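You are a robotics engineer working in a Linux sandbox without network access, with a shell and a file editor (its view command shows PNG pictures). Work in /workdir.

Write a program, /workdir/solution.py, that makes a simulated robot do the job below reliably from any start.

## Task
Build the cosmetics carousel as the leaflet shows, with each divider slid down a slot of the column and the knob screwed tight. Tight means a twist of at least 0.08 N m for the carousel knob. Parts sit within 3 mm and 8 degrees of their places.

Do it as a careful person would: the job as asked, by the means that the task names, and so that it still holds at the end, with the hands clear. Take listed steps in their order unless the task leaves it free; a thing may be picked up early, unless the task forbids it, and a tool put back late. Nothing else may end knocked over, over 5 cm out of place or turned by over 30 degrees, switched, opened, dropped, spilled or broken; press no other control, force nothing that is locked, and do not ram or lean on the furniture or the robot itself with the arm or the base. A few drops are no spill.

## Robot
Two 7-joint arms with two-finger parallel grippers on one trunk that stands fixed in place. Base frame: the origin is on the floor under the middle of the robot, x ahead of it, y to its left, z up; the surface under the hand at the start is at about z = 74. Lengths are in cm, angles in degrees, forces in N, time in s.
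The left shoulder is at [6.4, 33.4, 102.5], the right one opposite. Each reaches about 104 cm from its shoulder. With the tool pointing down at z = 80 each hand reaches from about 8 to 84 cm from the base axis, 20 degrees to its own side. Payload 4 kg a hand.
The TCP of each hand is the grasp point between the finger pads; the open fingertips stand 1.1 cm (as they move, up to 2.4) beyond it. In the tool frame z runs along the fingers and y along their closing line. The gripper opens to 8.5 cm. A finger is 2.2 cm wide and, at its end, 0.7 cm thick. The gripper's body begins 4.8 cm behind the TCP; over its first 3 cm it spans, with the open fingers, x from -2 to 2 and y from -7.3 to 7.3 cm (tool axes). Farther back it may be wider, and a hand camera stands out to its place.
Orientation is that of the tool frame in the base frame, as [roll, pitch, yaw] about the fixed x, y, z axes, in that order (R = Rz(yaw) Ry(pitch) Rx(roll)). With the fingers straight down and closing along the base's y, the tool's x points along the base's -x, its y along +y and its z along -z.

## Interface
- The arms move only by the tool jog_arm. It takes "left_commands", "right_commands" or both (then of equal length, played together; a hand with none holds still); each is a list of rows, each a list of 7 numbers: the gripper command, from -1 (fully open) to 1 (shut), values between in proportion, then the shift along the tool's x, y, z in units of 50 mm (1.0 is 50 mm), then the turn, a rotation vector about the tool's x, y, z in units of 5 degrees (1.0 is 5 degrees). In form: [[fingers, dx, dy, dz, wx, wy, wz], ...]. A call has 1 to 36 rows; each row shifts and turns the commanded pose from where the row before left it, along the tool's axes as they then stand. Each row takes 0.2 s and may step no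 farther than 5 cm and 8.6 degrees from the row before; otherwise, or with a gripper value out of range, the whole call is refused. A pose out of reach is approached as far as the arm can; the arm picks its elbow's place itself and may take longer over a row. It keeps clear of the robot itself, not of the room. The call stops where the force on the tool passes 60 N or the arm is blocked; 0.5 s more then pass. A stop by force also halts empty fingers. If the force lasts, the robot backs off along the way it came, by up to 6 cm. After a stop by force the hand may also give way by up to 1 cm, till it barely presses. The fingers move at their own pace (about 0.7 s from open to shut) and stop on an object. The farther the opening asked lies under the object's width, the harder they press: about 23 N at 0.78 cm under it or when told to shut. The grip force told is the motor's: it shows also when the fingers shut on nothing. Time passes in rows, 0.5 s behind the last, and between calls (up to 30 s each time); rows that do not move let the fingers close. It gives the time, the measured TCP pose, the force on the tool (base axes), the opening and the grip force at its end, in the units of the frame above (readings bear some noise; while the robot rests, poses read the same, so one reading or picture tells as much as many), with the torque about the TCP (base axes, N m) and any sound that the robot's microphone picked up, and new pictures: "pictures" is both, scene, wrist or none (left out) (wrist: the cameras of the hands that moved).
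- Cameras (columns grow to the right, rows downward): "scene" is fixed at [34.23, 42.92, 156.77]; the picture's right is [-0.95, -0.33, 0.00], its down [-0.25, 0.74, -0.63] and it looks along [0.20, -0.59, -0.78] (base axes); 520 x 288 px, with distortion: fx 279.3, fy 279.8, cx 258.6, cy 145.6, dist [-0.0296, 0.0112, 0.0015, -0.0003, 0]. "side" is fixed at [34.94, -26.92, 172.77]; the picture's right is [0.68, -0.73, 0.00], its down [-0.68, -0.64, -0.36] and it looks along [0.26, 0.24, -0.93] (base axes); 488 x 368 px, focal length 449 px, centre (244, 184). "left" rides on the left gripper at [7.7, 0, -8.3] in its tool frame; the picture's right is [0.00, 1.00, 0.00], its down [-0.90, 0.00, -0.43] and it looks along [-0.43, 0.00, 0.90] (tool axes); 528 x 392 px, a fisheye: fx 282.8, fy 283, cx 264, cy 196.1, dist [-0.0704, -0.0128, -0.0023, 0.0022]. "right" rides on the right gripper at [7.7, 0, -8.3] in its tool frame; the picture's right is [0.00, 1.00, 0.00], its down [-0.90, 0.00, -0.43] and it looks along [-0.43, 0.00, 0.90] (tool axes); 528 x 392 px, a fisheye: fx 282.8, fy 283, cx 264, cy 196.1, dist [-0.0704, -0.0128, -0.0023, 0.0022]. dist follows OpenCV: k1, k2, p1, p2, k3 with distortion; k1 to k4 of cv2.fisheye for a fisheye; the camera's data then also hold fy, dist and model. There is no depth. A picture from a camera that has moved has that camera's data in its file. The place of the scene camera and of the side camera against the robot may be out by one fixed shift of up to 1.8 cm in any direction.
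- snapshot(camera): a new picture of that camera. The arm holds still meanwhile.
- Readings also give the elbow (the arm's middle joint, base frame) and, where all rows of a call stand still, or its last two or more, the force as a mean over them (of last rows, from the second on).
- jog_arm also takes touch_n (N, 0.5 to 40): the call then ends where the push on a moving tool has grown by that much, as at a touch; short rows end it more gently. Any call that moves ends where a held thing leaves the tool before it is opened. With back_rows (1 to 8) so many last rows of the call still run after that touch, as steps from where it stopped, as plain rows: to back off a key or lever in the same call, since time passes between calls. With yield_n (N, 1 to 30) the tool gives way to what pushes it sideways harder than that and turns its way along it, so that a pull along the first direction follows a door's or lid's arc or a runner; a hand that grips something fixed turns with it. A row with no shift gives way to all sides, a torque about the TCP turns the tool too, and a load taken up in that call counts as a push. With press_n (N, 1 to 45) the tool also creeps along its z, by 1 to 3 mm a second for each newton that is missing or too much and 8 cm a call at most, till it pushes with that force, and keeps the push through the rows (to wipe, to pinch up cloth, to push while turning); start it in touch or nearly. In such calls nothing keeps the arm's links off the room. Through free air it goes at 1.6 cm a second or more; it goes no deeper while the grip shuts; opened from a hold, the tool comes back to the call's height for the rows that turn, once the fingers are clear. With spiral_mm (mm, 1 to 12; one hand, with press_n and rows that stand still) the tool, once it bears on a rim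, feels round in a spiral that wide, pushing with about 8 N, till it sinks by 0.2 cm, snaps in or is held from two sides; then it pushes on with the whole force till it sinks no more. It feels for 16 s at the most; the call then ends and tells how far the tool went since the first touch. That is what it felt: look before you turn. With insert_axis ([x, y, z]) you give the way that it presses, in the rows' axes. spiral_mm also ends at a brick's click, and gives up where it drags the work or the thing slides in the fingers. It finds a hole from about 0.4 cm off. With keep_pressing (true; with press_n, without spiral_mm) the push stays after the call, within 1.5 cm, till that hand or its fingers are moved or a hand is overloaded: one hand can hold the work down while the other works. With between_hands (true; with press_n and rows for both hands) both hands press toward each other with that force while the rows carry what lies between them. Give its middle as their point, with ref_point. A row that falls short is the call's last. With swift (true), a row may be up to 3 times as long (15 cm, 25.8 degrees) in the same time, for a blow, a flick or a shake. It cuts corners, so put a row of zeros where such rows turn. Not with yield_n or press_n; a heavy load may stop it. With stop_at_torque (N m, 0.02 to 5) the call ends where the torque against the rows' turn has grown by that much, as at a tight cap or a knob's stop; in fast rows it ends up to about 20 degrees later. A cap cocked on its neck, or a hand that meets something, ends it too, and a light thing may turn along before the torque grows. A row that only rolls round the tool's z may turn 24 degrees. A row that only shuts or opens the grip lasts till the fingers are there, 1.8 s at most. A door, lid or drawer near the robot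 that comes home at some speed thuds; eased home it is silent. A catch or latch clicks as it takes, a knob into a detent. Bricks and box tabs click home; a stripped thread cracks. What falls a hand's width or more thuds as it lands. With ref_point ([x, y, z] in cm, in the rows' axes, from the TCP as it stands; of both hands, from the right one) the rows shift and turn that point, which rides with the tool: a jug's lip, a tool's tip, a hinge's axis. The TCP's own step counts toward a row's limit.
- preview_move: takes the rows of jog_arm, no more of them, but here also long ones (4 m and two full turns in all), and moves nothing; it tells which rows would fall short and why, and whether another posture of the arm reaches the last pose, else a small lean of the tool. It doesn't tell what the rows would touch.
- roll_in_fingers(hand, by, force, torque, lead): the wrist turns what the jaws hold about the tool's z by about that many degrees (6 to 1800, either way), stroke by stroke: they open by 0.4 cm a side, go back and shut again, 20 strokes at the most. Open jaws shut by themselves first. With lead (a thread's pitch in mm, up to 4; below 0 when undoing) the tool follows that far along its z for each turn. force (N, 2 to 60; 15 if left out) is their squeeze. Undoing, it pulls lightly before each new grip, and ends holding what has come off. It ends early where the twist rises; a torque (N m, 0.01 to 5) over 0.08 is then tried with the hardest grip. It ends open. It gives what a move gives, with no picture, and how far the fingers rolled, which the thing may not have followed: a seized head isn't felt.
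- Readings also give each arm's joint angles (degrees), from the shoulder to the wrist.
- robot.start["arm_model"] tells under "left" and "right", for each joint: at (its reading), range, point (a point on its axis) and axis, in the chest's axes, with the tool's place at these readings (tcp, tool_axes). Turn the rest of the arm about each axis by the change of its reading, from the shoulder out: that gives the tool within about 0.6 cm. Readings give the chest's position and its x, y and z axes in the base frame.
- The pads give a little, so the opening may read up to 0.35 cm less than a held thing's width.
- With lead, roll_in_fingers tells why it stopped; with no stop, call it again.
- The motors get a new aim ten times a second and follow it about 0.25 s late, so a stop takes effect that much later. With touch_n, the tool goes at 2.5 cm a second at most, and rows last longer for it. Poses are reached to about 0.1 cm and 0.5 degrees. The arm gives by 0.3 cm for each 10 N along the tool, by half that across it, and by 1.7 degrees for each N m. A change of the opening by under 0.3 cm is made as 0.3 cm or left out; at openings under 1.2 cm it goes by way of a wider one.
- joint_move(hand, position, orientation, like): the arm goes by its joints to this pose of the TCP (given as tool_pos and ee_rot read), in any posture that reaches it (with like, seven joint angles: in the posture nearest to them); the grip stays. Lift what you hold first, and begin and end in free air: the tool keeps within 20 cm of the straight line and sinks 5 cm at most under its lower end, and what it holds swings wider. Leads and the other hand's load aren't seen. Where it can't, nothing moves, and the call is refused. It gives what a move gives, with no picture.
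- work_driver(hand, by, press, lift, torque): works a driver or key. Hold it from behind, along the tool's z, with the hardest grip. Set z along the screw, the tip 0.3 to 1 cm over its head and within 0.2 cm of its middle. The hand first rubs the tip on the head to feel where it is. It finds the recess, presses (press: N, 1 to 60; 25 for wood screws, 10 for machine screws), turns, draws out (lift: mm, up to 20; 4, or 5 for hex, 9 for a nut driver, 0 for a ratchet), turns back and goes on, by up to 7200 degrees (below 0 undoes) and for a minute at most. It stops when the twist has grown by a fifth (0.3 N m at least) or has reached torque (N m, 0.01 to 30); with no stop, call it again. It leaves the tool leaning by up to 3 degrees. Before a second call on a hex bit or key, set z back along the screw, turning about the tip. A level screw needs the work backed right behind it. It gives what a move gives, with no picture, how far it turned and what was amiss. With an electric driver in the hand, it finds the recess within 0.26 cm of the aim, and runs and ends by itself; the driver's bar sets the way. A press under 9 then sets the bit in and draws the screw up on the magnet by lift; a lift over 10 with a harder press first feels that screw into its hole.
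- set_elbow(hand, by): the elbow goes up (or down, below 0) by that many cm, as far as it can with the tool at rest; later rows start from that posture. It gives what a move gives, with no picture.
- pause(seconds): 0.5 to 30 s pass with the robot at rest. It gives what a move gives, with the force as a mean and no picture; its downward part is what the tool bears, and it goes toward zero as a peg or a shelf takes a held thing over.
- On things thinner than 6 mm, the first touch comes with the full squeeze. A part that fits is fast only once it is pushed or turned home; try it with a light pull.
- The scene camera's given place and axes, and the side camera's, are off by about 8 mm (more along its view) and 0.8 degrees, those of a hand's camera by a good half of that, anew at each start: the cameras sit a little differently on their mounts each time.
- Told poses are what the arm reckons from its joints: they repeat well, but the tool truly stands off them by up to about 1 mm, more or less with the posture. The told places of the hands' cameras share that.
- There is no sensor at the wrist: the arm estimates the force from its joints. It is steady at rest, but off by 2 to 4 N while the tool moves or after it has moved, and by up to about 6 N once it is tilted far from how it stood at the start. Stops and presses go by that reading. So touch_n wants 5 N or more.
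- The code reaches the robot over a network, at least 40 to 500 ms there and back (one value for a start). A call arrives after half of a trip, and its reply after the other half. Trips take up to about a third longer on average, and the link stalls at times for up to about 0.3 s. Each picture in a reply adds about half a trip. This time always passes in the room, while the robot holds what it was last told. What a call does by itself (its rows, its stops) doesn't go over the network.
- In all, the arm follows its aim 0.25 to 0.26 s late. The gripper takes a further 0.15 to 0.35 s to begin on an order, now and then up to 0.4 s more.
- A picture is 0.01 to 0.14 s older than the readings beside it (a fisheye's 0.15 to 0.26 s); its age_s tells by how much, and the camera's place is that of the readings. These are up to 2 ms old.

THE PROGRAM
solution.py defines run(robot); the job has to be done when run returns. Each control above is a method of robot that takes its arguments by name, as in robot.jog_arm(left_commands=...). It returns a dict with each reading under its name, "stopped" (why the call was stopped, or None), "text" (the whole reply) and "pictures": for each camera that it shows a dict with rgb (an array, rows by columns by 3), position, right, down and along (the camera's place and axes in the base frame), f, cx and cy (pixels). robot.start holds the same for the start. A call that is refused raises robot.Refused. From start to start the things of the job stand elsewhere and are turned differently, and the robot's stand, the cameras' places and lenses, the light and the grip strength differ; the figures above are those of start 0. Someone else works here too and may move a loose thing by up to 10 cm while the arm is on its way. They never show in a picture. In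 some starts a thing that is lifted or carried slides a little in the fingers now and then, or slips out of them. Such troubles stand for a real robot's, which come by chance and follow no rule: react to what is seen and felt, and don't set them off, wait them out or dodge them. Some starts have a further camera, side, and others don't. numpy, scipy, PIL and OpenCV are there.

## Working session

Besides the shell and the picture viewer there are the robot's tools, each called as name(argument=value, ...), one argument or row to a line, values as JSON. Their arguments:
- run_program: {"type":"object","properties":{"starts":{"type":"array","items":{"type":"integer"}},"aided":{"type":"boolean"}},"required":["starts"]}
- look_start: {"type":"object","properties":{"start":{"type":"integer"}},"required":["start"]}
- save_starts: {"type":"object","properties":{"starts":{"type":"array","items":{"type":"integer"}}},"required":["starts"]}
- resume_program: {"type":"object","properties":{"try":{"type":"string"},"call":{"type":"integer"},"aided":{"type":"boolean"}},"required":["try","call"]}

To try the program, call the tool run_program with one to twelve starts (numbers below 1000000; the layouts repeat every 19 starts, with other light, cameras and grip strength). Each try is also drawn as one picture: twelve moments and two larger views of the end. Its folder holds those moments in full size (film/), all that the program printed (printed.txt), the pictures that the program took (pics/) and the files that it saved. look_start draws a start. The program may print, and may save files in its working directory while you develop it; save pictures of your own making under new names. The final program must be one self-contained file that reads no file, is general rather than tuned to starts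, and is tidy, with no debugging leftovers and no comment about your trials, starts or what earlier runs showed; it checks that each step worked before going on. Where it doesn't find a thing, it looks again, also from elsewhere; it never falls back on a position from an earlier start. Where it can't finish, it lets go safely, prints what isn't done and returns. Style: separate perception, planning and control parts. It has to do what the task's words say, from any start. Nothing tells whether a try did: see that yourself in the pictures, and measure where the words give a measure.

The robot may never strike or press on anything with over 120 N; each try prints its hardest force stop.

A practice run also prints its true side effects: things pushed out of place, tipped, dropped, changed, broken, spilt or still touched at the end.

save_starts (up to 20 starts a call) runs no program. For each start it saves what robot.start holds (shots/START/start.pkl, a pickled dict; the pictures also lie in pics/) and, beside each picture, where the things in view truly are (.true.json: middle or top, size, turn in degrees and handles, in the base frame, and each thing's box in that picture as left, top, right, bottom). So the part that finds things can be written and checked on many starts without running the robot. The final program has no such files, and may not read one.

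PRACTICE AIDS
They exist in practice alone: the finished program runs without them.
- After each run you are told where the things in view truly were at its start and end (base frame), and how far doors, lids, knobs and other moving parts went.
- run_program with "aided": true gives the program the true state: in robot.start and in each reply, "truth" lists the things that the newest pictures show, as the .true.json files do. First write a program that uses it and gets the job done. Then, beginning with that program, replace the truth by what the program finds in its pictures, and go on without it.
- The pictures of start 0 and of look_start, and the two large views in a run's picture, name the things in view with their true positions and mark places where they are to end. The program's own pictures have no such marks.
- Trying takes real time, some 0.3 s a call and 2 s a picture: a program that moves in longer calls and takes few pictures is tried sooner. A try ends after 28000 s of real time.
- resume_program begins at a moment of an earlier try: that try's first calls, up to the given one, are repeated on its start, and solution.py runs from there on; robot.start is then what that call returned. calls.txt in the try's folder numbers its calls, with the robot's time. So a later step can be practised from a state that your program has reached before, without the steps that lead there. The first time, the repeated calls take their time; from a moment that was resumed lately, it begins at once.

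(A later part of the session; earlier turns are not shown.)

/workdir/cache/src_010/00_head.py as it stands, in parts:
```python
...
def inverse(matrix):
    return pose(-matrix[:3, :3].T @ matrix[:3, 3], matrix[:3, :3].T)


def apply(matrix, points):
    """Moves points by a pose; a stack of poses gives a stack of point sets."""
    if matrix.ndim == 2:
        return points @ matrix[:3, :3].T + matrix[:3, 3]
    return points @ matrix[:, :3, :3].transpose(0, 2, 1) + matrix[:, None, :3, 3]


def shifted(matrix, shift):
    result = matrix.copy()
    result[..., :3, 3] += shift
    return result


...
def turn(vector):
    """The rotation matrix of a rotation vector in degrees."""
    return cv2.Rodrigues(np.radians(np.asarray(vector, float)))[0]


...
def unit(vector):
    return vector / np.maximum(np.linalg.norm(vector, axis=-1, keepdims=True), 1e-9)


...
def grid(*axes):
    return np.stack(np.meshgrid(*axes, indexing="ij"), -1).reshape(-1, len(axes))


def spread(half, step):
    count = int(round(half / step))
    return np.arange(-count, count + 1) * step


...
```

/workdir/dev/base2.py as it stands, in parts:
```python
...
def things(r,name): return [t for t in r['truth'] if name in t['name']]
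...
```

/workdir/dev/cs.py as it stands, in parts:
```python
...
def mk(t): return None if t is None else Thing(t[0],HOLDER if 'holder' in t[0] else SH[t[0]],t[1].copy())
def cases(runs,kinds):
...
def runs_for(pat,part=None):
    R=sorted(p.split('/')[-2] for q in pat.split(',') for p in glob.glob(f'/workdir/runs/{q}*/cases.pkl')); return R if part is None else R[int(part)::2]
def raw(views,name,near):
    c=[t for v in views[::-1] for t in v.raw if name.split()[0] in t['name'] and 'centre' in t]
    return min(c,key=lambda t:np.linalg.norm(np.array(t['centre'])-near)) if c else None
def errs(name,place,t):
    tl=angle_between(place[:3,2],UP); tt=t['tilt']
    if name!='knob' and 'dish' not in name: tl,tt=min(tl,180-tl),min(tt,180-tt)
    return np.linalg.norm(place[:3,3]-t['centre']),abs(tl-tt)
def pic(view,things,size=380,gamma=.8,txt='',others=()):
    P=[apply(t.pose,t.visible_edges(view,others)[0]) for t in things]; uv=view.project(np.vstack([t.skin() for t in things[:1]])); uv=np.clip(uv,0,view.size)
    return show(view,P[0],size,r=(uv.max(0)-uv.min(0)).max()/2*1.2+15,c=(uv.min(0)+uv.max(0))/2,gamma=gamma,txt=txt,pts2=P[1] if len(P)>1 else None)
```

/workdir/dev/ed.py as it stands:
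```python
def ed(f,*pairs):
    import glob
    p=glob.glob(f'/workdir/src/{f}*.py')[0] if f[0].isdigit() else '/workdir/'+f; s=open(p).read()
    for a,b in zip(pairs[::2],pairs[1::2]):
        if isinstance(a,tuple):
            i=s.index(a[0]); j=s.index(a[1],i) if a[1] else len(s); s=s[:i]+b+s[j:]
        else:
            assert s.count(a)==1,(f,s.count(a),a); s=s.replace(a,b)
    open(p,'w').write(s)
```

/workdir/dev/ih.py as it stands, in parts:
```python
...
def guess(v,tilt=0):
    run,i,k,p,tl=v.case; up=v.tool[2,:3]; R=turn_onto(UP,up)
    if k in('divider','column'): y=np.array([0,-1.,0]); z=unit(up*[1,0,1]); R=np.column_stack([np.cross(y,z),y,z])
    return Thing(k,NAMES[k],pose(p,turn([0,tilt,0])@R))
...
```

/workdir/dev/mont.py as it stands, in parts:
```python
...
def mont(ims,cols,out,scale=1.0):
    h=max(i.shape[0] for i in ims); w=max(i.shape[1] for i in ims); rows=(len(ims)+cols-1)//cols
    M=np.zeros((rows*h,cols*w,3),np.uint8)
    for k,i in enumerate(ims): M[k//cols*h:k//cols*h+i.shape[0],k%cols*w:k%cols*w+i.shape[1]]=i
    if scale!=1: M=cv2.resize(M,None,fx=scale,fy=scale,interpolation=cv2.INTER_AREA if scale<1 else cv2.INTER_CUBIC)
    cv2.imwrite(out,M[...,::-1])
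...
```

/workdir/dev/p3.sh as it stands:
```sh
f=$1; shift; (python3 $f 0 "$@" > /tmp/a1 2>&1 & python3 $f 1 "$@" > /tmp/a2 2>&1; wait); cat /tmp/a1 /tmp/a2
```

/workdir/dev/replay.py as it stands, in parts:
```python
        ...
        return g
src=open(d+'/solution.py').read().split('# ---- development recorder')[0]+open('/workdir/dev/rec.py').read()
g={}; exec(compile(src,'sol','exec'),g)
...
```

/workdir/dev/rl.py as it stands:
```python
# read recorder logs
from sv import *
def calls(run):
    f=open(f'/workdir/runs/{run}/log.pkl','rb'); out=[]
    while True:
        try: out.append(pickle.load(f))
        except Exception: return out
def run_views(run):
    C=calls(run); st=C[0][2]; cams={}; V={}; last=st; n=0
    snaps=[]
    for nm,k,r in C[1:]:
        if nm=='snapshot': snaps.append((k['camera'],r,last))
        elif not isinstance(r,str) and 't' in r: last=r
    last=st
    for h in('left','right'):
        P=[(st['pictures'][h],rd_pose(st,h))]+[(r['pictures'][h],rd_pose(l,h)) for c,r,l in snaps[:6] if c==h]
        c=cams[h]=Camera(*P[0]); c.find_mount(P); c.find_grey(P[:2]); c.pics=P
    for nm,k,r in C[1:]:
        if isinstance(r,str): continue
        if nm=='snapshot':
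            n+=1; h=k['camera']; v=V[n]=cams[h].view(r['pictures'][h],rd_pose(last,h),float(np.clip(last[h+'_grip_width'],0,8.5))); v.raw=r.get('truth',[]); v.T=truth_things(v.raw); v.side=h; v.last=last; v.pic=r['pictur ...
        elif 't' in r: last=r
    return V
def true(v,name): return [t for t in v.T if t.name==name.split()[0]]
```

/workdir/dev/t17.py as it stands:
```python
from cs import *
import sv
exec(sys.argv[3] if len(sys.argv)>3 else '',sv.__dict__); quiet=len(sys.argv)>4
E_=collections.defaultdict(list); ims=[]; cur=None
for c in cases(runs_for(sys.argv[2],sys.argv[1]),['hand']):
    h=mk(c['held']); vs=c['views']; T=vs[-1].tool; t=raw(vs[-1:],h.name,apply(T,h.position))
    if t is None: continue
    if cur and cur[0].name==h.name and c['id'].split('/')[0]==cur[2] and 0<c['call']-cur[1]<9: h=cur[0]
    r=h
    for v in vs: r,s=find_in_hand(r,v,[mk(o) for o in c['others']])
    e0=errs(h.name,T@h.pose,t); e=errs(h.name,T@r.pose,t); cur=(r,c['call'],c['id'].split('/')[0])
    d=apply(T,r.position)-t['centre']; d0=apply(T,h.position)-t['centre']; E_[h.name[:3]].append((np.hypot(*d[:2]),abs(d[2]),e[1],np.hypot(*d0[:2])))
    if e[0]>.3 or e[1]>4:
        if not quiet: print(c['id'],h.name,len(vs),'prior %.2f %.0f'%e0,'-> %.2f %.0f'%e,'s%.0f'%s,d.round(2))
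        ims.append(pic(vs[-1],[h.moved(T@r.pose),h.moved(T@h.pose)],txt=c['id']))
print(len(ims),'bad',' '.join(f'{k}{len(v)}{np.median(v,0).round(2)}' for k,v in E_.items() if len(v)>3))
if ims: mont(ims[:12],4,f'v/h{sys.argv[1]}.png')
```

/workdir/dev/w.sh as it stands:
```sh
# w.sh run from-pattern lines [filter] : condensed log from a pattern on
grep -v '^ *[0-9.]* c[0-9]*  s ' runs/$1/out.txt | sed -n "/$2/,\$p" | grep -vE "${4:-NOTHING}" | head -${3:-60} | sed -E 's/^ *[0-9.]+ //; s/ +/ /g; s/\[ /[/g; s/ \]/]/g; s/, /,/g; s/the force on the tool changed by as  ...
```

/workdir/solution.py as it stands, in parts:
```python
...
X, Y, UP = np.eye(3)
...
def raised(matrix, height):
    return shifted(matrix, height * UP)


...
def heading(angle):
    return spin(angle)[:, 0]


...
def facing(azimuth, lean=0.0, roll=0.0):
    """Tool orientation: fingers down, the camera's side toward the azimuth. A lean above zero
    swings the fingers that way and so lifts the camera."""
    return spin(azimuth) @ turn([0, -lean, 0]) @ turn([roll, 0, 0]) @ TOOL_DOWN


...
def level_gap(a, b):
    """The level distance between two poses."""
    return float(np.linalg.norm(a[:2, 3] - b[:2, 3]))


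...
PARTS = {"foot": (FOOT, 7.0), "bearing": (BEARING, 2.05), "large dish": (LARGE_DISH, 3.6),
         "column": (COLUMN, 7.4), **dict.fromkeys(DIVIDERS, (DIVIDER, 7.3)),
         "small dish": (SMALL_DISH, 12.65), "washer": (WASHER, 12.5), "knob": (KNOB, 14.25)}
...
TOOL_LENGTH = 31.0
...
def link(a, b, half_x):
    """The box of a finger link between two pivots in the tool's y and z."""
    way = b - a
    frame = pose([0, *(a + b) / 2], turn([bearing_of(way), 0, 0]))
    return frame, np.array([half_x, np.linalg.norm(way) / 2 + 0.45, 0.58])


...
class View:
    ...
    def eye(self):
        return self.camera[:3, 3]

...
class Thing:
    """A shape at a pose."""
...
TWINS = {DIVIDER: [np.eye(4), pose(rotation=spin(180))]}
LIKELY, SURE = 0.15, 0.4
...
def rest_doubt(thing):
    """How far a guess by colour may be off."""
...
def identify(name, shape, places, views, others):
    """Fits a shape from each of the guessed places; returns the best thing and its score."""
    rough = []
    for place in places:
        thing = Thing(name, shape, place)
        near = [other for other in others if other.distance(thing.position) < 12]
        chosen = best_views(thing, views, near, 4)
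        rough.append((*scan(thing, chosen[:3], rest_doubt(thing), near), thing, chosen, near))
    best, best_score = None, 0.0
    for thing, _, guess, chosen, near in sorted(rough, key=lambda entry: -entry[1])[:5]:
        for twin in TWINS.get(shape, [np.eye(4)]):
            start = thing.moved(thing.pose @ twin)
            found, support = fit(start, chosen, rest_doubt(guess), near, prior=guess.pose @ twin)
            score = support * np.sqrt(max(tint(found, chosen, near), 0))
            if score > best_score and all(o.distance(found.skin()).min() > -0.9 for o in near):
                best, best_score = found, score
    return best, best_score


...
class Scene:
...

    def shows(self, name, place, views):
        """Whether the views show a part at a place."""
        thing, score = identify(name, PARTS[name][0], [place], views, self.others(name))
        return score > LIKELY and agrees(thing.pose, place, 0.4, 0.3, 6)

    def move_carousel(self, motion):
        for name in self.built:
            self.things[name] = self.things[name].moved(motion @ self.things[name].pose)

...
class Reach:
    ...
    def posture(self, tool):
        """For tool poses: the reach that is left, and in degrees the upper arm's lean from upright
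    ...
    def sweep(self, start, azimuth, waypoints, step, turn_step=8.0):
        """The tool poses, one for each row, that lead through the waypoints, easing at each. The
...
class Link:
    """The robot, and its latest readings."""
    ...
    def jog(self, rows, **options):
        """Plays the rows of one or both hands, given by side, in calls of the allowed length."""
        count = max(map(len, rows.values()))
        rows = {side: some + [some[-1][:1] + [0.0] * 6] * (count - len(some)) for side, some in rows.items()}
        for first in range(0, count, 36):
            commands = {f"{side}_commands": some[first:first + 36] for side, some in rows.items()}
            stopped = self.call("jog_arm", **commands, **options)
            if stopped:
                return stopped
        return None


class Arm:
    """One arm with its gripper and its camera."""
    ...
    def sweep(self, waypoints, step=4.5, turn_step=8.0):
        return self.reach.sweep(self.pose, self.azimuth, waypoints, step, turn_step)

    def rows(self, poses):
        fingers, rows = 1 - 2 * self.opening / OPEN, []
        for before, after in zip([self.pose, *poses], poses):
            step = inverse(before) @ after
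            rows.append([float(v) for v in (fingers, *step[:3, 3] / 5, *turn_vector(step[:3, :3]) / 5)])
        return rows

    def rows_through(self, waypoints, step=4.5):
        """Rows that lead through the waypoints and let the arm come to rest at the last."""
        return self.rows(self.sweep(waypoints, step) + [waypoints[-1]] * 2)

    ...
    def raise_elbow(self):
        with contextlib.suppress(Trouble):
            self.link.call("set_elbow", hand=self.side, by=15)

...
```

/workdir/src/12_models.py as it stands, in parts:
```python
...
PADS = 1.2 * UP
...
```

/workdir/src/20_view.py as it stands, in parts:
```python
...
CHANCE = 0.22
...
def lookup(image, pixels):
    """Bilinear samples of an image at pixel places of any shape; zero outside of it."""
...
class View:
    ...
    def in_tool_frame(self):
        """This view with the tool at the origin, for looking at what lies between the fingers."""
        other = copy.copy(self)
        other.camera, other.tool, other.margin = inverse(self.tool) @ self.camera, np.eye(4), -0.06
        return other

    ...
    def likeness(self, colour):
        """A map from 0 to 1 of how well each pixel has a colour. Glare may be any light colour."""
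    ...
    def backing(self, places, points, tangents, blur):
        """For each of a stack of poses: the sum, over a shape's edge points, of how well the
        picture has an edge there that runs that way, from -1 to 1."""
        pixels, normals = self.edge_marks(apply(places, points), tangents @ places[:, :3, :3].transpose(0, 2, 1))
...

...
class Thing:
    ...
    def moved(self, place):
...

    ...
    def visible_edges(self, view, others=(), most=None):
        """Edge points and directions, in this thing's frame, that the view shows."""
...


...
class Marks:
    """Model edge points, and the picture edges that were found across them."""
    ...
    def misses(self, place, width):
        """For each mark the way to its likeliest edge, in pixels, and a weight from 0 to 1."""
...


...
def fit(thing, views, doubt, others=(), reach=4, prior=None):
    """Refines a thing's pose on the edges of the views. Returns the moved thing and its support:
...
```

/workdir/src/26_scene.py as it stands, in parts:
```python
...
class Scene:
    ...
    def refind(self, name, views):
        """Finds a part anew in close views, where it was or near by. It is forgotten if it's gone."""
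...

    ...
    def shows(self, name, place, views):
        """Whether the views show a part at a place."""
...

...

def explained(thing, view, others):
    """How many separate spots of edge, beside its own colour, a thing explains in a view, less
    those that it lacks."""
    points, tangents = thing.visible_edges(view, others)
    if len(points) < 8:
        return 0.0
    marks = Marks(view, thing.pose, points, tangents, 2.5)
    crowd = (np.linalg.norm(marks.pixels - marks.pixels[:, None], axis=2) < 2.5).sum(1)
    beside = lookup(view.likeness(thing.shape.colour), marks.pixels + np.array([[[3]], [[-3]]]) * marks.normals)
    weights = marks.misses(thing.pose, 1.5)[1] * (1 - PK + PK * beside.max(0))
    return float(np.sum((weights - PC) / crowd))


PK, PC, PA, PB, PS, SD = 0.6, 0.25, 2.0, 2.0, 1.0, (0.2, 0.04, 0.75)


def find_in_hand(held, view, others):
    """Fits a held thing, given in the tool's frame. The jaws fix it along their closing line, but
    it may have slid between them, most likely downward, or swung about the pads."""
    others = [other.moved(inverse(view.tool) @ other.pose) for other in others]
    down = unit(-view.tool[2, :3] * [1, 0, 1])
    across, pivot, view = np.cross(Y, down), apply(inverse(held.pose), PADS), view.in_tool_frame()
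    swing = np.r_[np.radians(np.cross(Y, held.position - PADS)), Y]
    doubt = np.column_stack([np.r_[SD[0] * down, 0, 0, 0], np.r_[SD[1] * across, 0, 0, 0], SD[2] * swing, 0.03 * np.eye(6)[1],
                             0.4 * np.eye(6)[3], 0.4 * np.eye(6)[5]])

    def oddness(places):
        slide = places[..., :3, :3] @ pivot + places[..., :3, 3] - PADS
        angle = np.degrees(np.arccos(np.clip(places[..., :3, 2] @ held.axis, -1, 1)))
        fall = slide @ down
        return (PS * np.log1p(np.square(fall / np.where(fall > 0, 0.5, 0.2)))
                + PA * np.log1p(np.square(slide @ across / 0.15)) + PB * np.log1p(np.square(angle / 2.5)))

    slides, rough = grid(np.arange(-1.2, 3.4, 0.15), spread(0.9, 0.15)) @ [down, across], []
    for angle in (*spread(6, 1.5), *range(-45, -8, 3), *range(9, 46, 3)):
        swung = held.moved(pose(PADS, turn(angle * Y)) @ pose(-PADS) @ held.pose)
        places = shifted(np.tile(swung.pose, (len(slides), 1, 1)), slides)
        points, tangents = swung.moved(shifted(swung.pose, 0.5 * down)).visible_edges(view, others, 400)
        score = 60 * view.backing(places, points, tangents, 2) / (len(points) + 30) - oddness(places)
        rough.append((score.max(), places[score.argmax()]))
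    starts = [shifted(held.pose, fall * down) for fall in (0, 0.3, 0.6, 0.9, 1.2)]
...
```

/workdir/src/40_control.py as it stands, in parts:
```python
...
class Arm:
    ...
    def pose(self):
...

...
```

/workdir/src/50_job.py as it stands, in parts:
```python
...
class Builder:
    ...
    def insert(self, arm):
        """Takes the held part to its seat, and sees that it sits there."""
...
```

```bash
cd /workdir; cat > /tmp/e.py <<'E'
import sys; sys.path.insert(0,'/workdir/dev')
from ed import ed
ed('26',('def explained',None),'''def explained(thing, view, others):
    """How many separate spots of edge, beside its own colour, a thing explains in a view, less
    those that it lacks."""
    points, tangents = thing.visible_edges(view, others)
    if len(points) < 8:
        return 0.0
    marks = Marks(view, thing.pose, points, tangents, 2.5)
    crowd = (np.linalg.norm(marks.pixels - marks.pixels[:, None], axis=2) < 2.5).sum(1)
    sides = marks.pixels + np.array([[[3]], [[-3]]]) * marks.normals
    coloured = 0.4 + 0.6 * lookup(view.likeness(thing.shape.colour), sides).max(0)
    return float(np.sum((marks.misses(thing.pose, 1.5)[1] * coloured - CHANCE) / crowd))


def find_in_hand(held, view, others):
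    """Fits a held thing, given in the tool's frame. The jaws fix it along their closing line, but
    it may have slid between them, most likely downward, or swung about the pads."""
    others = [other.moved(inverse(view.tool) @ other.pose) for other in others]
    down = unit(-view.tool[2, :3] * [1, 0, 1])
    across, pivot, view = np.cross(Y, down), apply(inverse(held.pose), PADS), view.in_tool_frame()

    def oddness(places):
        slide = places[..., :3, :3] @ pivot + places[..., :3, 3] - PADS
        angle = np.degrees(np.arccos(np.clip(places[..., :3, 2] @ held.axis, -1, 1)))
        fall = slide @ down
        return (np.log1p(np.square(fall / np.where(fall > 0, 0.5, 0.2)))
                + 1.7 * np.log1p(np.square(slide @ across / 0.15)) + 1.7 * np.log1p(np.square(angle / 2.5)))

    slides, rough = grid(np.arange(-1.2, 3.4, 0.15), spread(0.9, 0.15)) @ [down, across], []
    for angle in (*spread(6, 1.5), *range(-45, -8, 3), *range(9, 46, 3)):
        swung = held.moved(pose(PADS, turn(angle * Y)) @ pose(-PADS) @ held.pose)
        places = shifted(np.tile(swung.pose, (len(slides), 1, 1)), slides)
        points, tangents = swung.moved(shifted(swung.pose, 0.5 * down)).visible_edges(view, others, 400)
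        score = 60 * view.backing(places, points, tangents, 2) / (len(points) + 30) - oddness(places)
        rough.append((score.max(), places[score.argmax()]))
    starts = [shifted(held.pose, fall * down) for fall in (0, 0.3, 0.6, 0.9, 1.2)]
    starts += [place for _, place in sorted(rough, key=lambda entry: -entry[0])[:5]]
    doubt = np.diag([0, 0.03, 0, 0.4, 0.75, 0.4])
    doubt[:3, [0, 2, 4]] = np.c_[0.04 * across, 0.2 * down, np.radians(np.cross(0.75 * Y, held.position - PADS))]
    fits = [fit(held.moved(place), [view], doubt, others)[0] for place in starts]
    return max(fits, key=lambda thing: explained(thing, view, others) - oddness(thing.pose))


''')
ed('dev/t17.py',"r,s=find_in_hand(r,v,[mk(o) for o in c['others']])","r=find_in_hand(r,v,[mk(o) for o in c['others']]); s=0")
E
python3 /tmp/e.py; cat > dev/t21.py <<'E'
from cs import *
import sv
exec(sys.argv[3] if len(sys.argv)>3 else '',sv.__dict__); ims=[]; E_=collections.defaultdict(list)
for c in cases(runs_for(sys.argv[2],sys.argv[1]),['refind','shows']):
    S=c['scene']; n=c['name']; vs=c['views']; old=S.things[n]; t=raw(vs,n,old.position)
    if t is None: continue
    if c['kind']=='shows':
        ok=S.shows(n,c['place'],vs); true=np.linalg.norm(c['place'][:3,3]-t['centre'])<.3
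        if ok!=true: print(c['id'],n,'shows',ok,true); ims.append(pic(vs[0],[old],txt=c['id']))
        continue
    r=S.refind(n,vs)
    if r is None: print(c['id'],n,'NONE',t['centre'],t['tilt']); ims.append(pic(vs[-1],[old],txt=c['id'])); continue
    t=raw(vs,n,r.position); e=errs(n,r.pose,t); d=r.position-t['centre']; E_[n[:3]].append(d)
    if e[0]>.27 or e[1]>3: print(c['id'],n,d.round(2),'%.0f/%d'%(e[1],t['tilt'])); ims.append(pic(vs[-1],[r,old],txt=c['id']))
print(len(ims),'bad',' '.join(f'{k}{len(v)} xy%.2f z%.2f+-%.2f'%(np.median(np.linalg.norm(np.array(v)[:,:2],axis=1)),np.median(v,0)[2],np.std(np.clip(v,-.4,.4),0)[2]) for k,v in E_.items() if len(v)>2))
if ims: mont(ims[:12],4,f'v/h{sys.argv[1]}.png')
E
time sh dev/p3.sh dev/t21.py 011
```

```text
11_29/130 column NONE [23.3, -2.0, 78.5] 180
11_29/242 divider 2 [ 0.05 -0.02 -0.04] 3/97
11_29/252 divider 2 [ 0.06  0.01 -0.17] 5/98
11_29/273 divider 2 shows False True
11_29/273 divider 2 NONE [43.4, 0.2, 81.3] 0
11_29/400 washer shows False True
11_29/400 washer [ 0.02 -0.06 -0.31] 0/0
11_29/442 washer NONE [39.1, 0.0, 86.5] 0
8 bad foo6 xy0.04 z-0.03+-0.03 bea3 xy0.02 z0.05+-0.00 lar3 xy0.05 z-0.02+-0.01 col5 xy0.04 z-0.08+-0.06 div17 xy0.05 z0.03+-0.07 sma3 xy0.05 z0.03+-0.01 was4 xy0.06 z-0.04+-0.14
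11_24/245 knob [-0.08 -0.02 -0.01] 6/0
11_38/92 bearing shows False True
11_38/92 bearing NONE [37.6, 12.1, 76.0] 0
11_47/75 large dish shows False True
11_47/75 large dish [ 0.03  0.13 -1.01] 8/0
11_47/98 large dish shows False True
11_47/147 divider 2 [0.17 0.04 0.24] 0/0
7 bad foo6 xy0.05 z0.07+-0.05 bea5 xy0.12 z0.01+-0.07 lar5 xy0.11 z-0.16+-0.14 div6 xy0.06 z0.10+-0.06 kno3 xy0.03 z-0.02+-0.01
real	0m22.464s
user	0m32.595s
sys	0m1.634s
```

```bash
cd /workdir; python3 - <<'E'
import cv2,numpy as np
a=cv2.imread('v/h0.png'); b=cv2.imread('v/h1.png'); t=lambda m,i:m[i//4*380:i//4*380+380,i%4*380:i%4*380+380]
L=[t(a,0),t(a,3),t(a,4),t(a,5),t(b,1),t(b,3),t(b,4),t(b,6)]; cv2.imwrite('v/a.png',np.vstack([np.hstack(L[:4]),np.hstack(L[4:])]))
E
```

```text
(no output)
```

View /workdir/v/a.png

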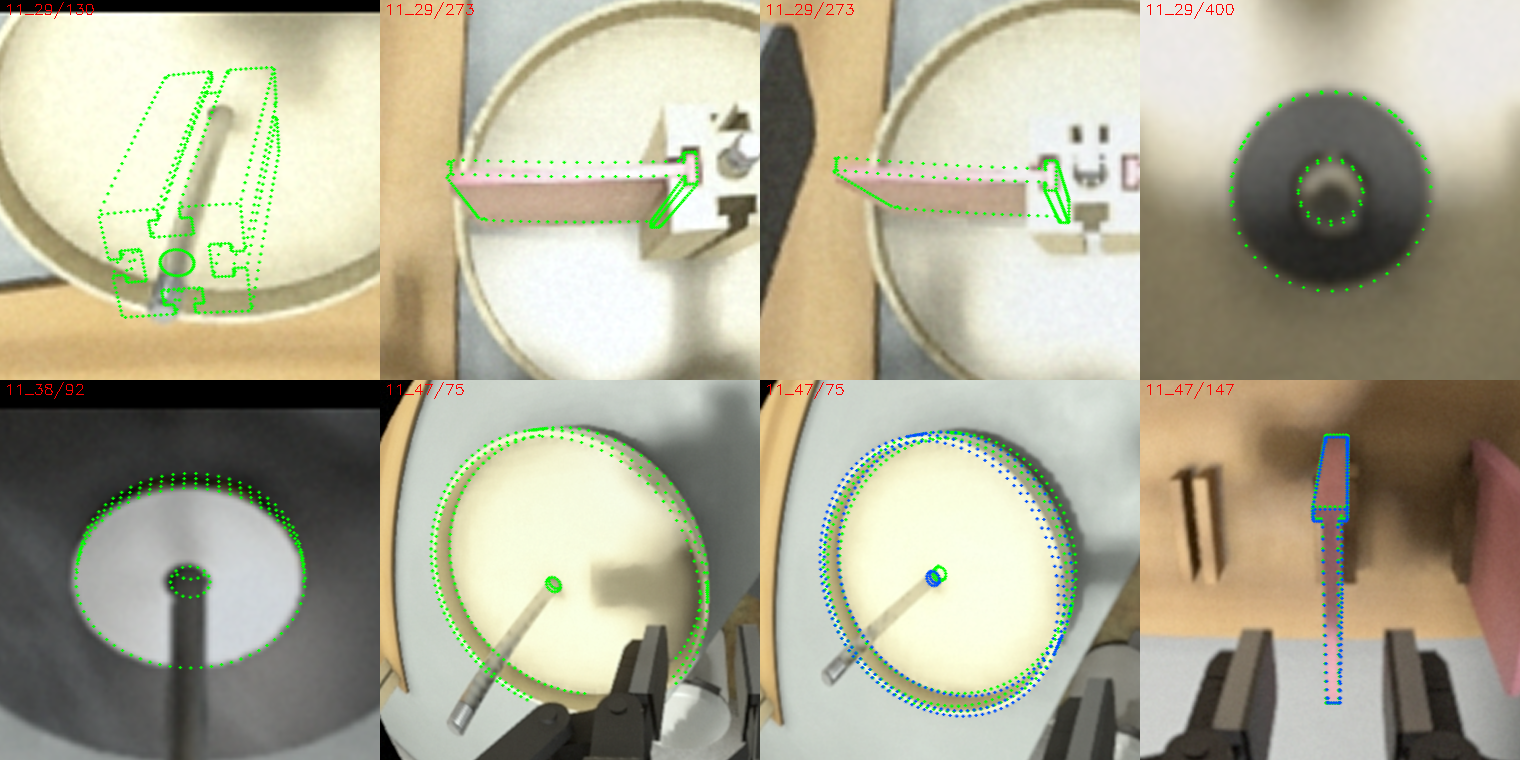

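```bash
cd /workdir; cat > /tmp/e.py <<'E'
import sys; sys.path.insert(0,'/workdir/dev')
from ed import ed
ed('26',('    def shows','    def move_carousel'),'''    def shows(self, name, seat, views):
        """Whether the views show a part at a seat, and rather there than stuck above it."""
        doubt, supports = [0.05, 0.05, 0.01, 0.1, 0.1, 1.5], []
        for rise in (0, 0.6, 1.2, 2, 3):
            thing, support = fit(Thing(name, PARTS[name][0], raised(seat, rise)), views, doubt, self.others(name), 6)
            supports.append(support if level_gap(thing.pose, seat) < 0.45 else 0.0)
        self.dbg = supports
        return supports[0] > max(LIKELY, *supports[1:])

''')
ed('24','''        for twin in TWINS.get(shape, [np.eye(4)]):
            start = thing.moved(thing.pose @ twin)
            found, support = fit(start, chosen, rest_doubt(guess), near, prior=guess.pose @ twin)
''','''        for start, twin in itertools.product((thing, guess), TWINS.get(shape, [np.eye(4)])):
            found, support = fit(start.moved(start.pose @ twin), chosen, rest_doubt(guess), near, prior=guess.pose @ twin)
''')
ed('dev/t21.py',"        if ok!=true:","        D=np.array(S.dbg); S.shows(n,raised(c['place'],-.7),vs); D2=np.array(S.dbg); S.shows(n,raised(c['place'],-4),vs); print(n[:3],'%.2f/%.2f %.2f/%.2f %.2f/%.2f'%(D[0],D[1:].max(),D2[0],D2[1:].max(),S.dbg[0],max(S.dbg[1:])),end=' | ') if len(sys.argv)>4 else 0\n        if ok!=true:")
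E
python3 /tmp/e.py; sh dev/p3.sh dev/t21.py 011 "" v | sed 's/0\././g'
cat > dev/probe.py <<'E'
def run(robot):
    import pickle; out=[]; link=Link(robot); arms=[Arm(link,s) for s in('left','right')]
    for arm,other in (arms,arms[::-1]):
        sg=np.sign(arm.reach.shoulder[1])
        link.jog({a.side:a.rows_through([pose([44,np.sign(a.reach.shoulder[1])*50,101],facing(0))]) for a in arms}); arm.raise_elbow()
        for az in (50,60,70,80,90):
            for d in (40,52,62):
                for z in (100,112,124):
                    w=arm.reach.shoulder*[1,1,0]+d*heading(-sg*az)+z*UP; R=facing(-sg*az*.6,0 if z>105 else 35); goal=pose(w+TOOL_LENGTH*R[:,2],R)
                    if arm.reach.posture(goal)[0]<1: continue
                    mid=pose(arm.reach.shoulder*[1,1,0]+52*heading(-sg*30)+98*UP,facing(-sg*20))
                    r=robot.preview_move(**{arm.side+'_commands':arm.rows(arm.sweep([mid,goal],9,20))}); print(arm.side[0],az,d,z,r['text'][:260].replace('\n',' '))
        break
E
(cat src/*.py dev/probe.py) > solution.py
```

```text
bea .61/.24 .07/.57 .00/.00 | lar .83/.20 .25/.78 -.02/.19 | col .57/.32 .32/.55 .10/.22 | div .59/.38 .26/.58 .09/.23 | div .53/.35 .26/.53 .10/.31 | div .36/.26 .26/.31 .08/.29 | div .48/.29 .25/.43 .04/.30 | sma .71/.25 .29/.67 -.03/.33 | was .87/.52 .00/.69 .00/.00 | bea .59/.29 .03/.52 .00/.00 | lar .87/.24 .25/.84 .02/.21 | col -.06/-.01 -.04/-.02 -.13/-.06 | 11_29/130 column NONE [23.3, -2.0, 78.5] 180
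col .44/.19 .21/.46 .07/.17 | div .47/.27 .23/.47 .07/.21 | 11_29/242 divider 2 [ .05 -.04 -.09] 5/97
11_29/252 divider 2 [ .06  .01 -.17] 5/98
div .49/.42 .43/.46 .04/.39 | 11_29/273 divider 2 NONE [43.4, .2, 81.3] 0
div .45/.43 .25/.45 .13/.26 | div .48/.32 .26/.45 .08/.22 | div .44/.27 .26/.43 .05/.27 | sma .51/.22 .21/.45 .01/.23 | was .84/.59 .36/.74 .00/.00 | 11_29/400 washer [ .02 -.06 -.31] 0/0
11_29/442 washer NONE [39.1, .0, 86.5] 0
bea .55/.26 .02/.46 .00/.00 | lar .79/.20 .21/.77 .04/.18 | col .49/.29 .25/.48 .07/.17 | div .48/.30 .30/.47 .11/.22 | div .49/.34 .25/.43 .06/.19 | div .35/.26 .24/.33 .08/.18 | div .46/.22 .23/.49 .00/.27 | sma .68/.22 .28/.61 -.01/.30 | was .74/.43 .00/.65 .00/.00 | 6 bad foo6 xy.04 z-.03+-.03 bea3 xy.02 z.05+-.00 lar3 xy.05 z-.02+-.01 col5 xy.04 z-.08+-.06 div17 xy.05 z.03+-.07 sma3 xy.05 z.03+-.01 was4 xy.06 z-.04+-.14
bea .61/.29 .07/.53 .00/.00 | lar .86/.27 .29/.86 .06/.22 | col .59/.38 .29/.56 .08/.19 | div .46/.26 .25/.45 .06/.17 | div .56/.41 .35/.51 .12/.35 | div .48/.36 .24/.44 .09/.24 | div .53/.31 .28/.49 .09/.32 | sma .67/.23 .26/.61 .02/.31 | was .87/.48 .00/.71 .00/.00 | 11_24/245 knob [-.08 -.02 -.01] 6/0
bea .76/.49 .27/.74 .00/.00 | 11_38/92 bearing NONE [37.6, 12.1, 76.0] 0
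bea .58/.23 .07/.54 .00/.00 | lar .83/.21 .24/.82 .01/.18 | lar .82/.19 .21/.79 .04/.16 | col .48/.26 .18/.47 .09/.18 | div .37/.37 .19/.38 .04/.23 | 11_47/143 divider 1 shows False True
11_47/147 divider 2 [.07 .04 .26] 0/0
4 bad foo6 xy.05 z.07+-.05 bea5 xy.12 z.01+-.07 lar5 xy.09 z-.03+-.08 div6 xy.06 z.10+-.07 kno3 xy.03 z-.02+-.01
```

run_program(
  starts=[21],
)

```text
start 21: the program ran to its end; ended at 11 s after 47 calls; force stops 0; side effects: none; picture: runs/012_start21/film.png
truly, at the start (base frame, cm): thrust bearing middle [69.5, 34.5, 75.9], turned 90.0 degrees; large carousel dish middle [65.5, 20.5, 76.0], turned 90.0 degrees; slotted column middle [77.4, 28.0, 79.4], turned 161.0 degrees; pink divider middle [59.6, -15.0, 79.3], turned 180.0 degrees; pink divider middle [59.6, -21.0, 79.3], turned 180.0 degrees; pink divider middle [59.6, -27.0, 79.3], turned 180.0 degrees; pink divider middle [59.6, -33.0, 79.3], turned 180.0 degrees; small carousel dish middle [72.5, -17.5, 75.6], turned 90.0 degrees; carousel washer middle [71.5, -27.5, 75.9], turned 90.0 degrees; carousel knob middle [55.9, -42.9, 75.5], turned 175.0 degrees; carousel foot middle [64.0, 0.0, 81.9], turned 90.0 degrees; carousel parts board middle [66.5, 0.0, 75.3], turned -90.0 degrees
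truly, at the end (base frame, cm): thrust bearing middle [69.5, 34.5, 75.9], turned 90.0 degrees; large carousel dish middle [65.5, 20.5, 76.0], turned 90.0 degrees; slotted column middle [77.4, 28.0, 79.4], turned 161.0 degrees; pink divider middle [59.6, -15.0, 79.3], turned 180.0 degrees; pink divider middle [59.6, -21.0, 79.3], turned 180.0 degrees; pink divider middle [59.6, -27.0, 79.3], turned 180.0 degrees; pink divider middle [59.6, -33.0, 79.3], turned 180.0 degrees; small carousel dish middle [72.5, -17.5, 75.6], turned 90.0 degrees; carousel washer middle [71.5, -27.5, 75.9], turned 90.0 degrees; carousel knob middle [55.9, -42.9, 75.5], turned 175.0 degrees; blue t-shirt middle [63.3, -60.6, 77.2], its own corners (two of the hem, then the upper outer ends) [[55.4, -61.0, 74.1], [62.6, -60.2, 74.1], [68.2, -70.4, 74.1], [57.8, -52.9, 74.1]], the middle of its top edge [71.7, -62.9, 74.5], 21% lying open
ry row is in reach
l 60 40 124 every row is in reach
l 60 52 100 every row is in reach
l 60 52 112 every row is in reach
l 60 52 124 every row is in reach
l 60 62 100 every row is in reach
l 60 62 112 every row is in reach
l 60 62 124 every row is in reach
l 70 40 100 every row is in reach
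l 70 40 112 every row is in reach
l 70 40 124 every row is in reach
l 70 52 100 every row is in reach
l 70 52 112 every row is in reach
l 70 52 124 every row is in reach
l 70 62 100 every row is in reach
l 70 62 112 every row is in reach
l 70 62 124 every row is in reach
l 80 40 100 every row is in reach
l 80 40 112 every row is in reach
l 80 40 124 every row is in reach
l 80 52 100 every row is in reach
l 80 52 112 every row is in reach
l 80 52 124 every row is in reach
l 80 62 100 every row is in reach
l 80 62 112 left hand would fall short: row 13 (row 13: the arm would meet the robot's body; short by 1.4 cm and 1.0 degrees; no clear posture reaches the last pose from here; it does with the tool turned by [-10.0, 11.0, 0.0] degrees about the base axes)
l 80 62 124 left hand would fall short: row 13 (row 13: the arm would meet the other arm; short by 1.8 cm and 1.0 degrees; no clear posture reaches the last pose from here; it does with the tool turned by [-20.0, 22.0, 0.0] degrees about the base axes)
l 90 40 100 left hand would fall short: row 13 (row 13: the arm would meet the robot's body; short by 3.0 cm and 3.0 degrees; no clear posture reaches the last pose from here; it does with the tool turned by [-14.0, 20.0, -17.0] degrees about the base axes)
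l 90 40 112 every row is in reach
l 90 40 124 every row is in reach
l 90 52 100 left hand would fall short: row 13, 14 (row 13: the arm would meet the robot's body; short by 0.8 cm and 1.0 degrees; no clear posture reaches the last pose from here)
l 90 52 112 every row is in reach
l 90 52 124 every row is in reach
l 90 62 100 left hand would fall short: row 14, 15 (row 14: the arm would meet the other arm; short by 5.8 cm and 4.0 degrees; no clear posture reaches the last pose from here; it does with the tool turned by [-14.0, 20.0, -17.0] degrees about the base axes)
l 90 62 112 left hand would fall short: row 13, 14 (row 13: the arm would meet the robot's body; short by 5.9 cm and 3.0 degrees; no clear posture reaches the last pose from here)
l 90 62 124 left hand would fall short: row 13, 14 (row 13: the arm would meet the other arm; short by 6.6 cm and 3.0 degrees; no clear posture reaches the last pose from here)
```

```bash
cd /workdir; F='look #|c[0-9]+ $|lower left|hand |rod|turn|set_'; sh dev/w.sh 011_start29 '===== divider 2' 75 "$F" 150 | grep -vE ' id ' | sed -E 's/F \[[^]]*\] //' | head -64;  sh dev/w.sh 011_start29 'c444 HUNT' 14 "$F" 150;  sh dev/w.sh 011_start29 '===== foot' 8 "$F" 150
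```

```text
c193 ===== divider 2 real 956
c193 plan divider 2 right [55.14 -31.11 83.71] [0.9 -0. -0.] final=True
c194 r 12 [55.29,-36.06,94.61] w 2.6 j [-2 30 3 85 -1 65 6] 
c196 r 5 [55.12,-31.07,88.82] w 2.6 j [3 33 2 91 -2 55 0] 
c197 plan divider 2 right [55.19 -31. 83.78] [0.1 -0. 0.] final=True
c198 r 5 [55.18,-31.04,85.74] w 2.6 j [4 36 2 93 -2 51 0] 
c199 r 7 T [55.23,-31.04,83.79] w 2.6 j [3 38 2 94 -2 48 0] 
c200 r 1 [55.22,-31.04,83.79] w 0.39 j [3 38 2 94 -2 48 0] 
c201 r 6 [55.25,-31.01,87.34] w 0.39 j [4 35 2 92 -2 54 -1] 
c202 r 15 [49.03,-13.71,94.99] w 0.0 j [14 28 -16 90 9 64 32] stopped in row 10 (right hand): the held thing left the tool; the comman
c202 TROUBLE the divider 2 slipped out of the fingers
c203 l 3 [44.16,50.02,100.91] w 8.53 j [10 21 48 94 -16 72 41] 
c204 r 1 [49.04,-13.71,94.97] w 2.6 j [14 28 -16 90 9 64 32] 
c205 r 3 [49.04,-13.71,94.97] w 2.6 j [14 28 -16 90 9 64 32] 
c205 HUNT divider 2
c206 r 8 [48.78,-5.15,95.04] w 8.53 j [28 32 -8 81 5 67 -7] 
c208 r 6 [38.86,-14.25,94.95] w 8.53 j [22 16 -9 107 3 57 -3] 
c210 r 7 [48.88,-23.21,95.04] w 8.53 j [13 23 1 96 0 61 -12] 
c211 plan divider 2 left [44. -12.53 76.16] [-43.4 12. 2.2] final=False
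c212 r 10 [44.02,-50.07,101.02] w 8.53 j [-18 17 9 94 -3 70 27] 
c214 l 17 [47.37,-8.87,87.2] w 8.53 j [61 40 24 86 -18 45 11] 
c216 l 5 [43.95,-12.53,81.12] w 8.53 j [65 46 22 87 -19 39 7] 
c217 plan divider 2 left [43.66 -12.78 76.45] [-44.6 23.9 5.9] final=True
c218 l 7 [43.76,-12.73,78.5] w 8.53 j [70 46 22 102 -20 13 6] 
c219 l 8 T [43.6,-12.83,76.38] w 8.53 j [69 48 20 102 -21 10 6] 
c220 l 1 [43.62,-12.85,76.46] w 6.81 j [69 48 20 102 -21 11 5] 
c221 l 6 [43.64,-12.86,79.98] w 4.11 j [71 44 23 101 -20 16 5] stopped in row 6 (left hand): the held thing left the tool; the comma
c221 TROUBLE the divider 2 slipped out of the fingers
c222 l 1 [43.63,-12.87,79.98] w 8.48 j [71 44 23 101 -20 16 5] 
c223 l 3 [43.63,-12.87,79.98] w 8.48 j [71 44 23 101 -20 16 5] 
c224 r 3 [44.03,-50.04,101.03] w 8.53 j [-18 17 9 94 -3 70 27] 
c224 HUNT divider 2
c225 l 24 [43.96,50.02,100.98] w 8.48 j [16 23 58 95 -20 73 46] 
c227 r 13 [46.54,-6.34,100.02] w 8.53 j [26 27 -11 81 5 73 -7] 
c229 r 13 [44.0,-50.05,101.07] w 8.53 j [-18 17 8 94 -2 70 27] 
c231 l 18 [36.73,-15.37,99.96] w 8.48 j [56 38 -4 60 2 82 1] 
c233 l 18 [44.0,50.02,101.27] w 8.48 j [-4 17 27 94 -8 71 33] 
c235 r 9 [46.61,-24.31,95.0] w 8.53 j [11 20 -1 101 0 59 -13] 
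c236 plan divider 2 left [44.11 -13.71 76.06] [-35.5 12. 1.4] final=True
c237 r 9 [44.1,-50.05,101.04] w 8.53 j [-18 17 8 94 -2 70 27] 
c239 l 17 [47.2,-9.61,87.08] w 8.48 j [52 40 6 84 0 45 -12] 
c241 l 5 [44.04,-13.69,81.01] w 8.48 j [58 46 8 85 -1 38 -17] 
c242 plan divider 2 left [43.97 -13.7 76.41] [-37.5 23.9 5.2] final=True
c243 l 7 [43.98,-13.71,78.43] w 8.48 j [68 46 17 98 3 16 -25] 
c244 l 8 T [43.98,-13.65,76.44] w 8.48 j [68 49 17 98 3 14 -25] 
c245 l 1 [44.03,-13.84,76.77] w 0.39 j [68 49 18 98 3 14 -25] 
c245 TROUBLE the fingers missed the divider 2
c246 l 1 [44.01,-13.81,76.74] w 8.53 j [68 49 17 98 3 14 -25] 
c247 l 3 [44.0,-13.72,76.95] w 8.53 j [68 48 18 98 3 14 -25] 
c248 r 3 [44.11,-50.03,101.05] w 8.53 j [-18 17 8 94 -2 70 27] 
c248 plan divider 2 left [44.17 -13.82 76.11] [-35.4 -0. 4.8] final=False
c249 l 7 [47.08,-9.7,87.11] w 8.53 j [52 48 7 66 -1 67 -11] 
c251 l 5 [44.2,-13.88,81.07] w 8.53 j [56 54 7 66 -1 62 -16] 
c252 plan divider 2 left [43.65 -18.49 76.18] [159.8 -36. -1.] final=True
c253 l 25 [45.27,-13.76,87.23] w 8.53 j [59 38 -5 101 67 29 82] 
c255 l 5 [43.7,-18.49,81.12] w 8.53 j [64 47 -3 95 69 30 74] 
c256 plan divider 2 left [43.57 -18.59 76.41] [155.6 -44.8 -6.6] final=True
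c257 l 7 [43.52,-18.55,78.42] w 8.53 j [76 53 10 98 87 29 50] 
c258 l 8 T [43.62,-18.65,76.43] w 8.53 j [77 56 10 98 90 28 46] 
c259 l 1 [43.61,-18.66,76.48] w 6.81 j [77 56 10 98 90 29 46] 
c444 HUNT washer
c445 r 9 [43.99,-50.02,101.03] F [-1.7,0.4,1.6] w 4.89 j [-22 17 2 93 -1 70 25] 
c447 l 23 [24.47,-36.74,99.78] F [-0.7,0.6,-0.9] w 8.48 j [64 49 -23 47 14 67 10] 
c449 l 6 [18.99,-37.86,99.91] F [-0.6,-0.3,-1.6] w 8.48 j [66 42 -24 63 14 50 4] 
c449 TROUBLE the left arm fell short of a pose
c450 l 3 [19.01,-37.86,99.92] F [-0.6,-0.3,-1.6] w 8.48 j [66 42 -24 63 14 50 4] 
c451 r 3 [44.0,-50.02,101.01] F [-0.6,0.3,0.8] w 4.89 j [-22 17 2 93 -1 70 25] 
c451 HUNT washer
c452 l 29 [19.01,-37.86,99.92] F [-0.6,-0.3,-1.7] w 8.48 j [66 42 -24 63 14 50 4] 
c452 TROUBLE the left arm fell short of a pose
c453 l 3 [19.01,-37.86,99.93] F [-0.6,-0.4,-1.6] w 8.48 j [66 42 -24 63 14 50 4] 
c454 r 3 [44.0,-50.02,101.01] F [-0.7,0.2,0.8] w 4.89 j [-22 17 2 93 -1 70 25] 
c454 HUNT washer
c455 l 29 [19.01,-37.86,99.93] F [-0.6,-0.4,-1.7] w 8.48 j [66 42 -24 63 14 50 4] 
c11 ===== foot real 120
c11 plan foot right [59.04 -10.01 88.43] [28.1 -0. 0.] final=False
c12 l 15 [43.91,50.03,101.17] F [-2.0,-1.0,-2.3] w 8.53 j [13 21 52 95 -17 73 42] 
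c14 r 8 [57.05,-6.78,99.66] F [0.4,0.7,0.7] w 3.04 j [175 -58 95 65 60 97 -35] 
c14 TROUBLE the right arm fell short of a pose
c15 l 3 [43.93,50.01,101.12] F [-0.9,0.2,-1.1] w 8.53 j [6 19 42 95 -13 71 38] 
c16 r 3 [57.05,-6.79,99.69] F [0.4,0.6,0.7] w 3.04 j [175 -58 95 65 60 97 -35] 
c17 r 3 [57.11,-6.89,100.3] F [0.3,0.2,0.0] w 3.04 j [176 -58 95 64 60 98 -34] 
```

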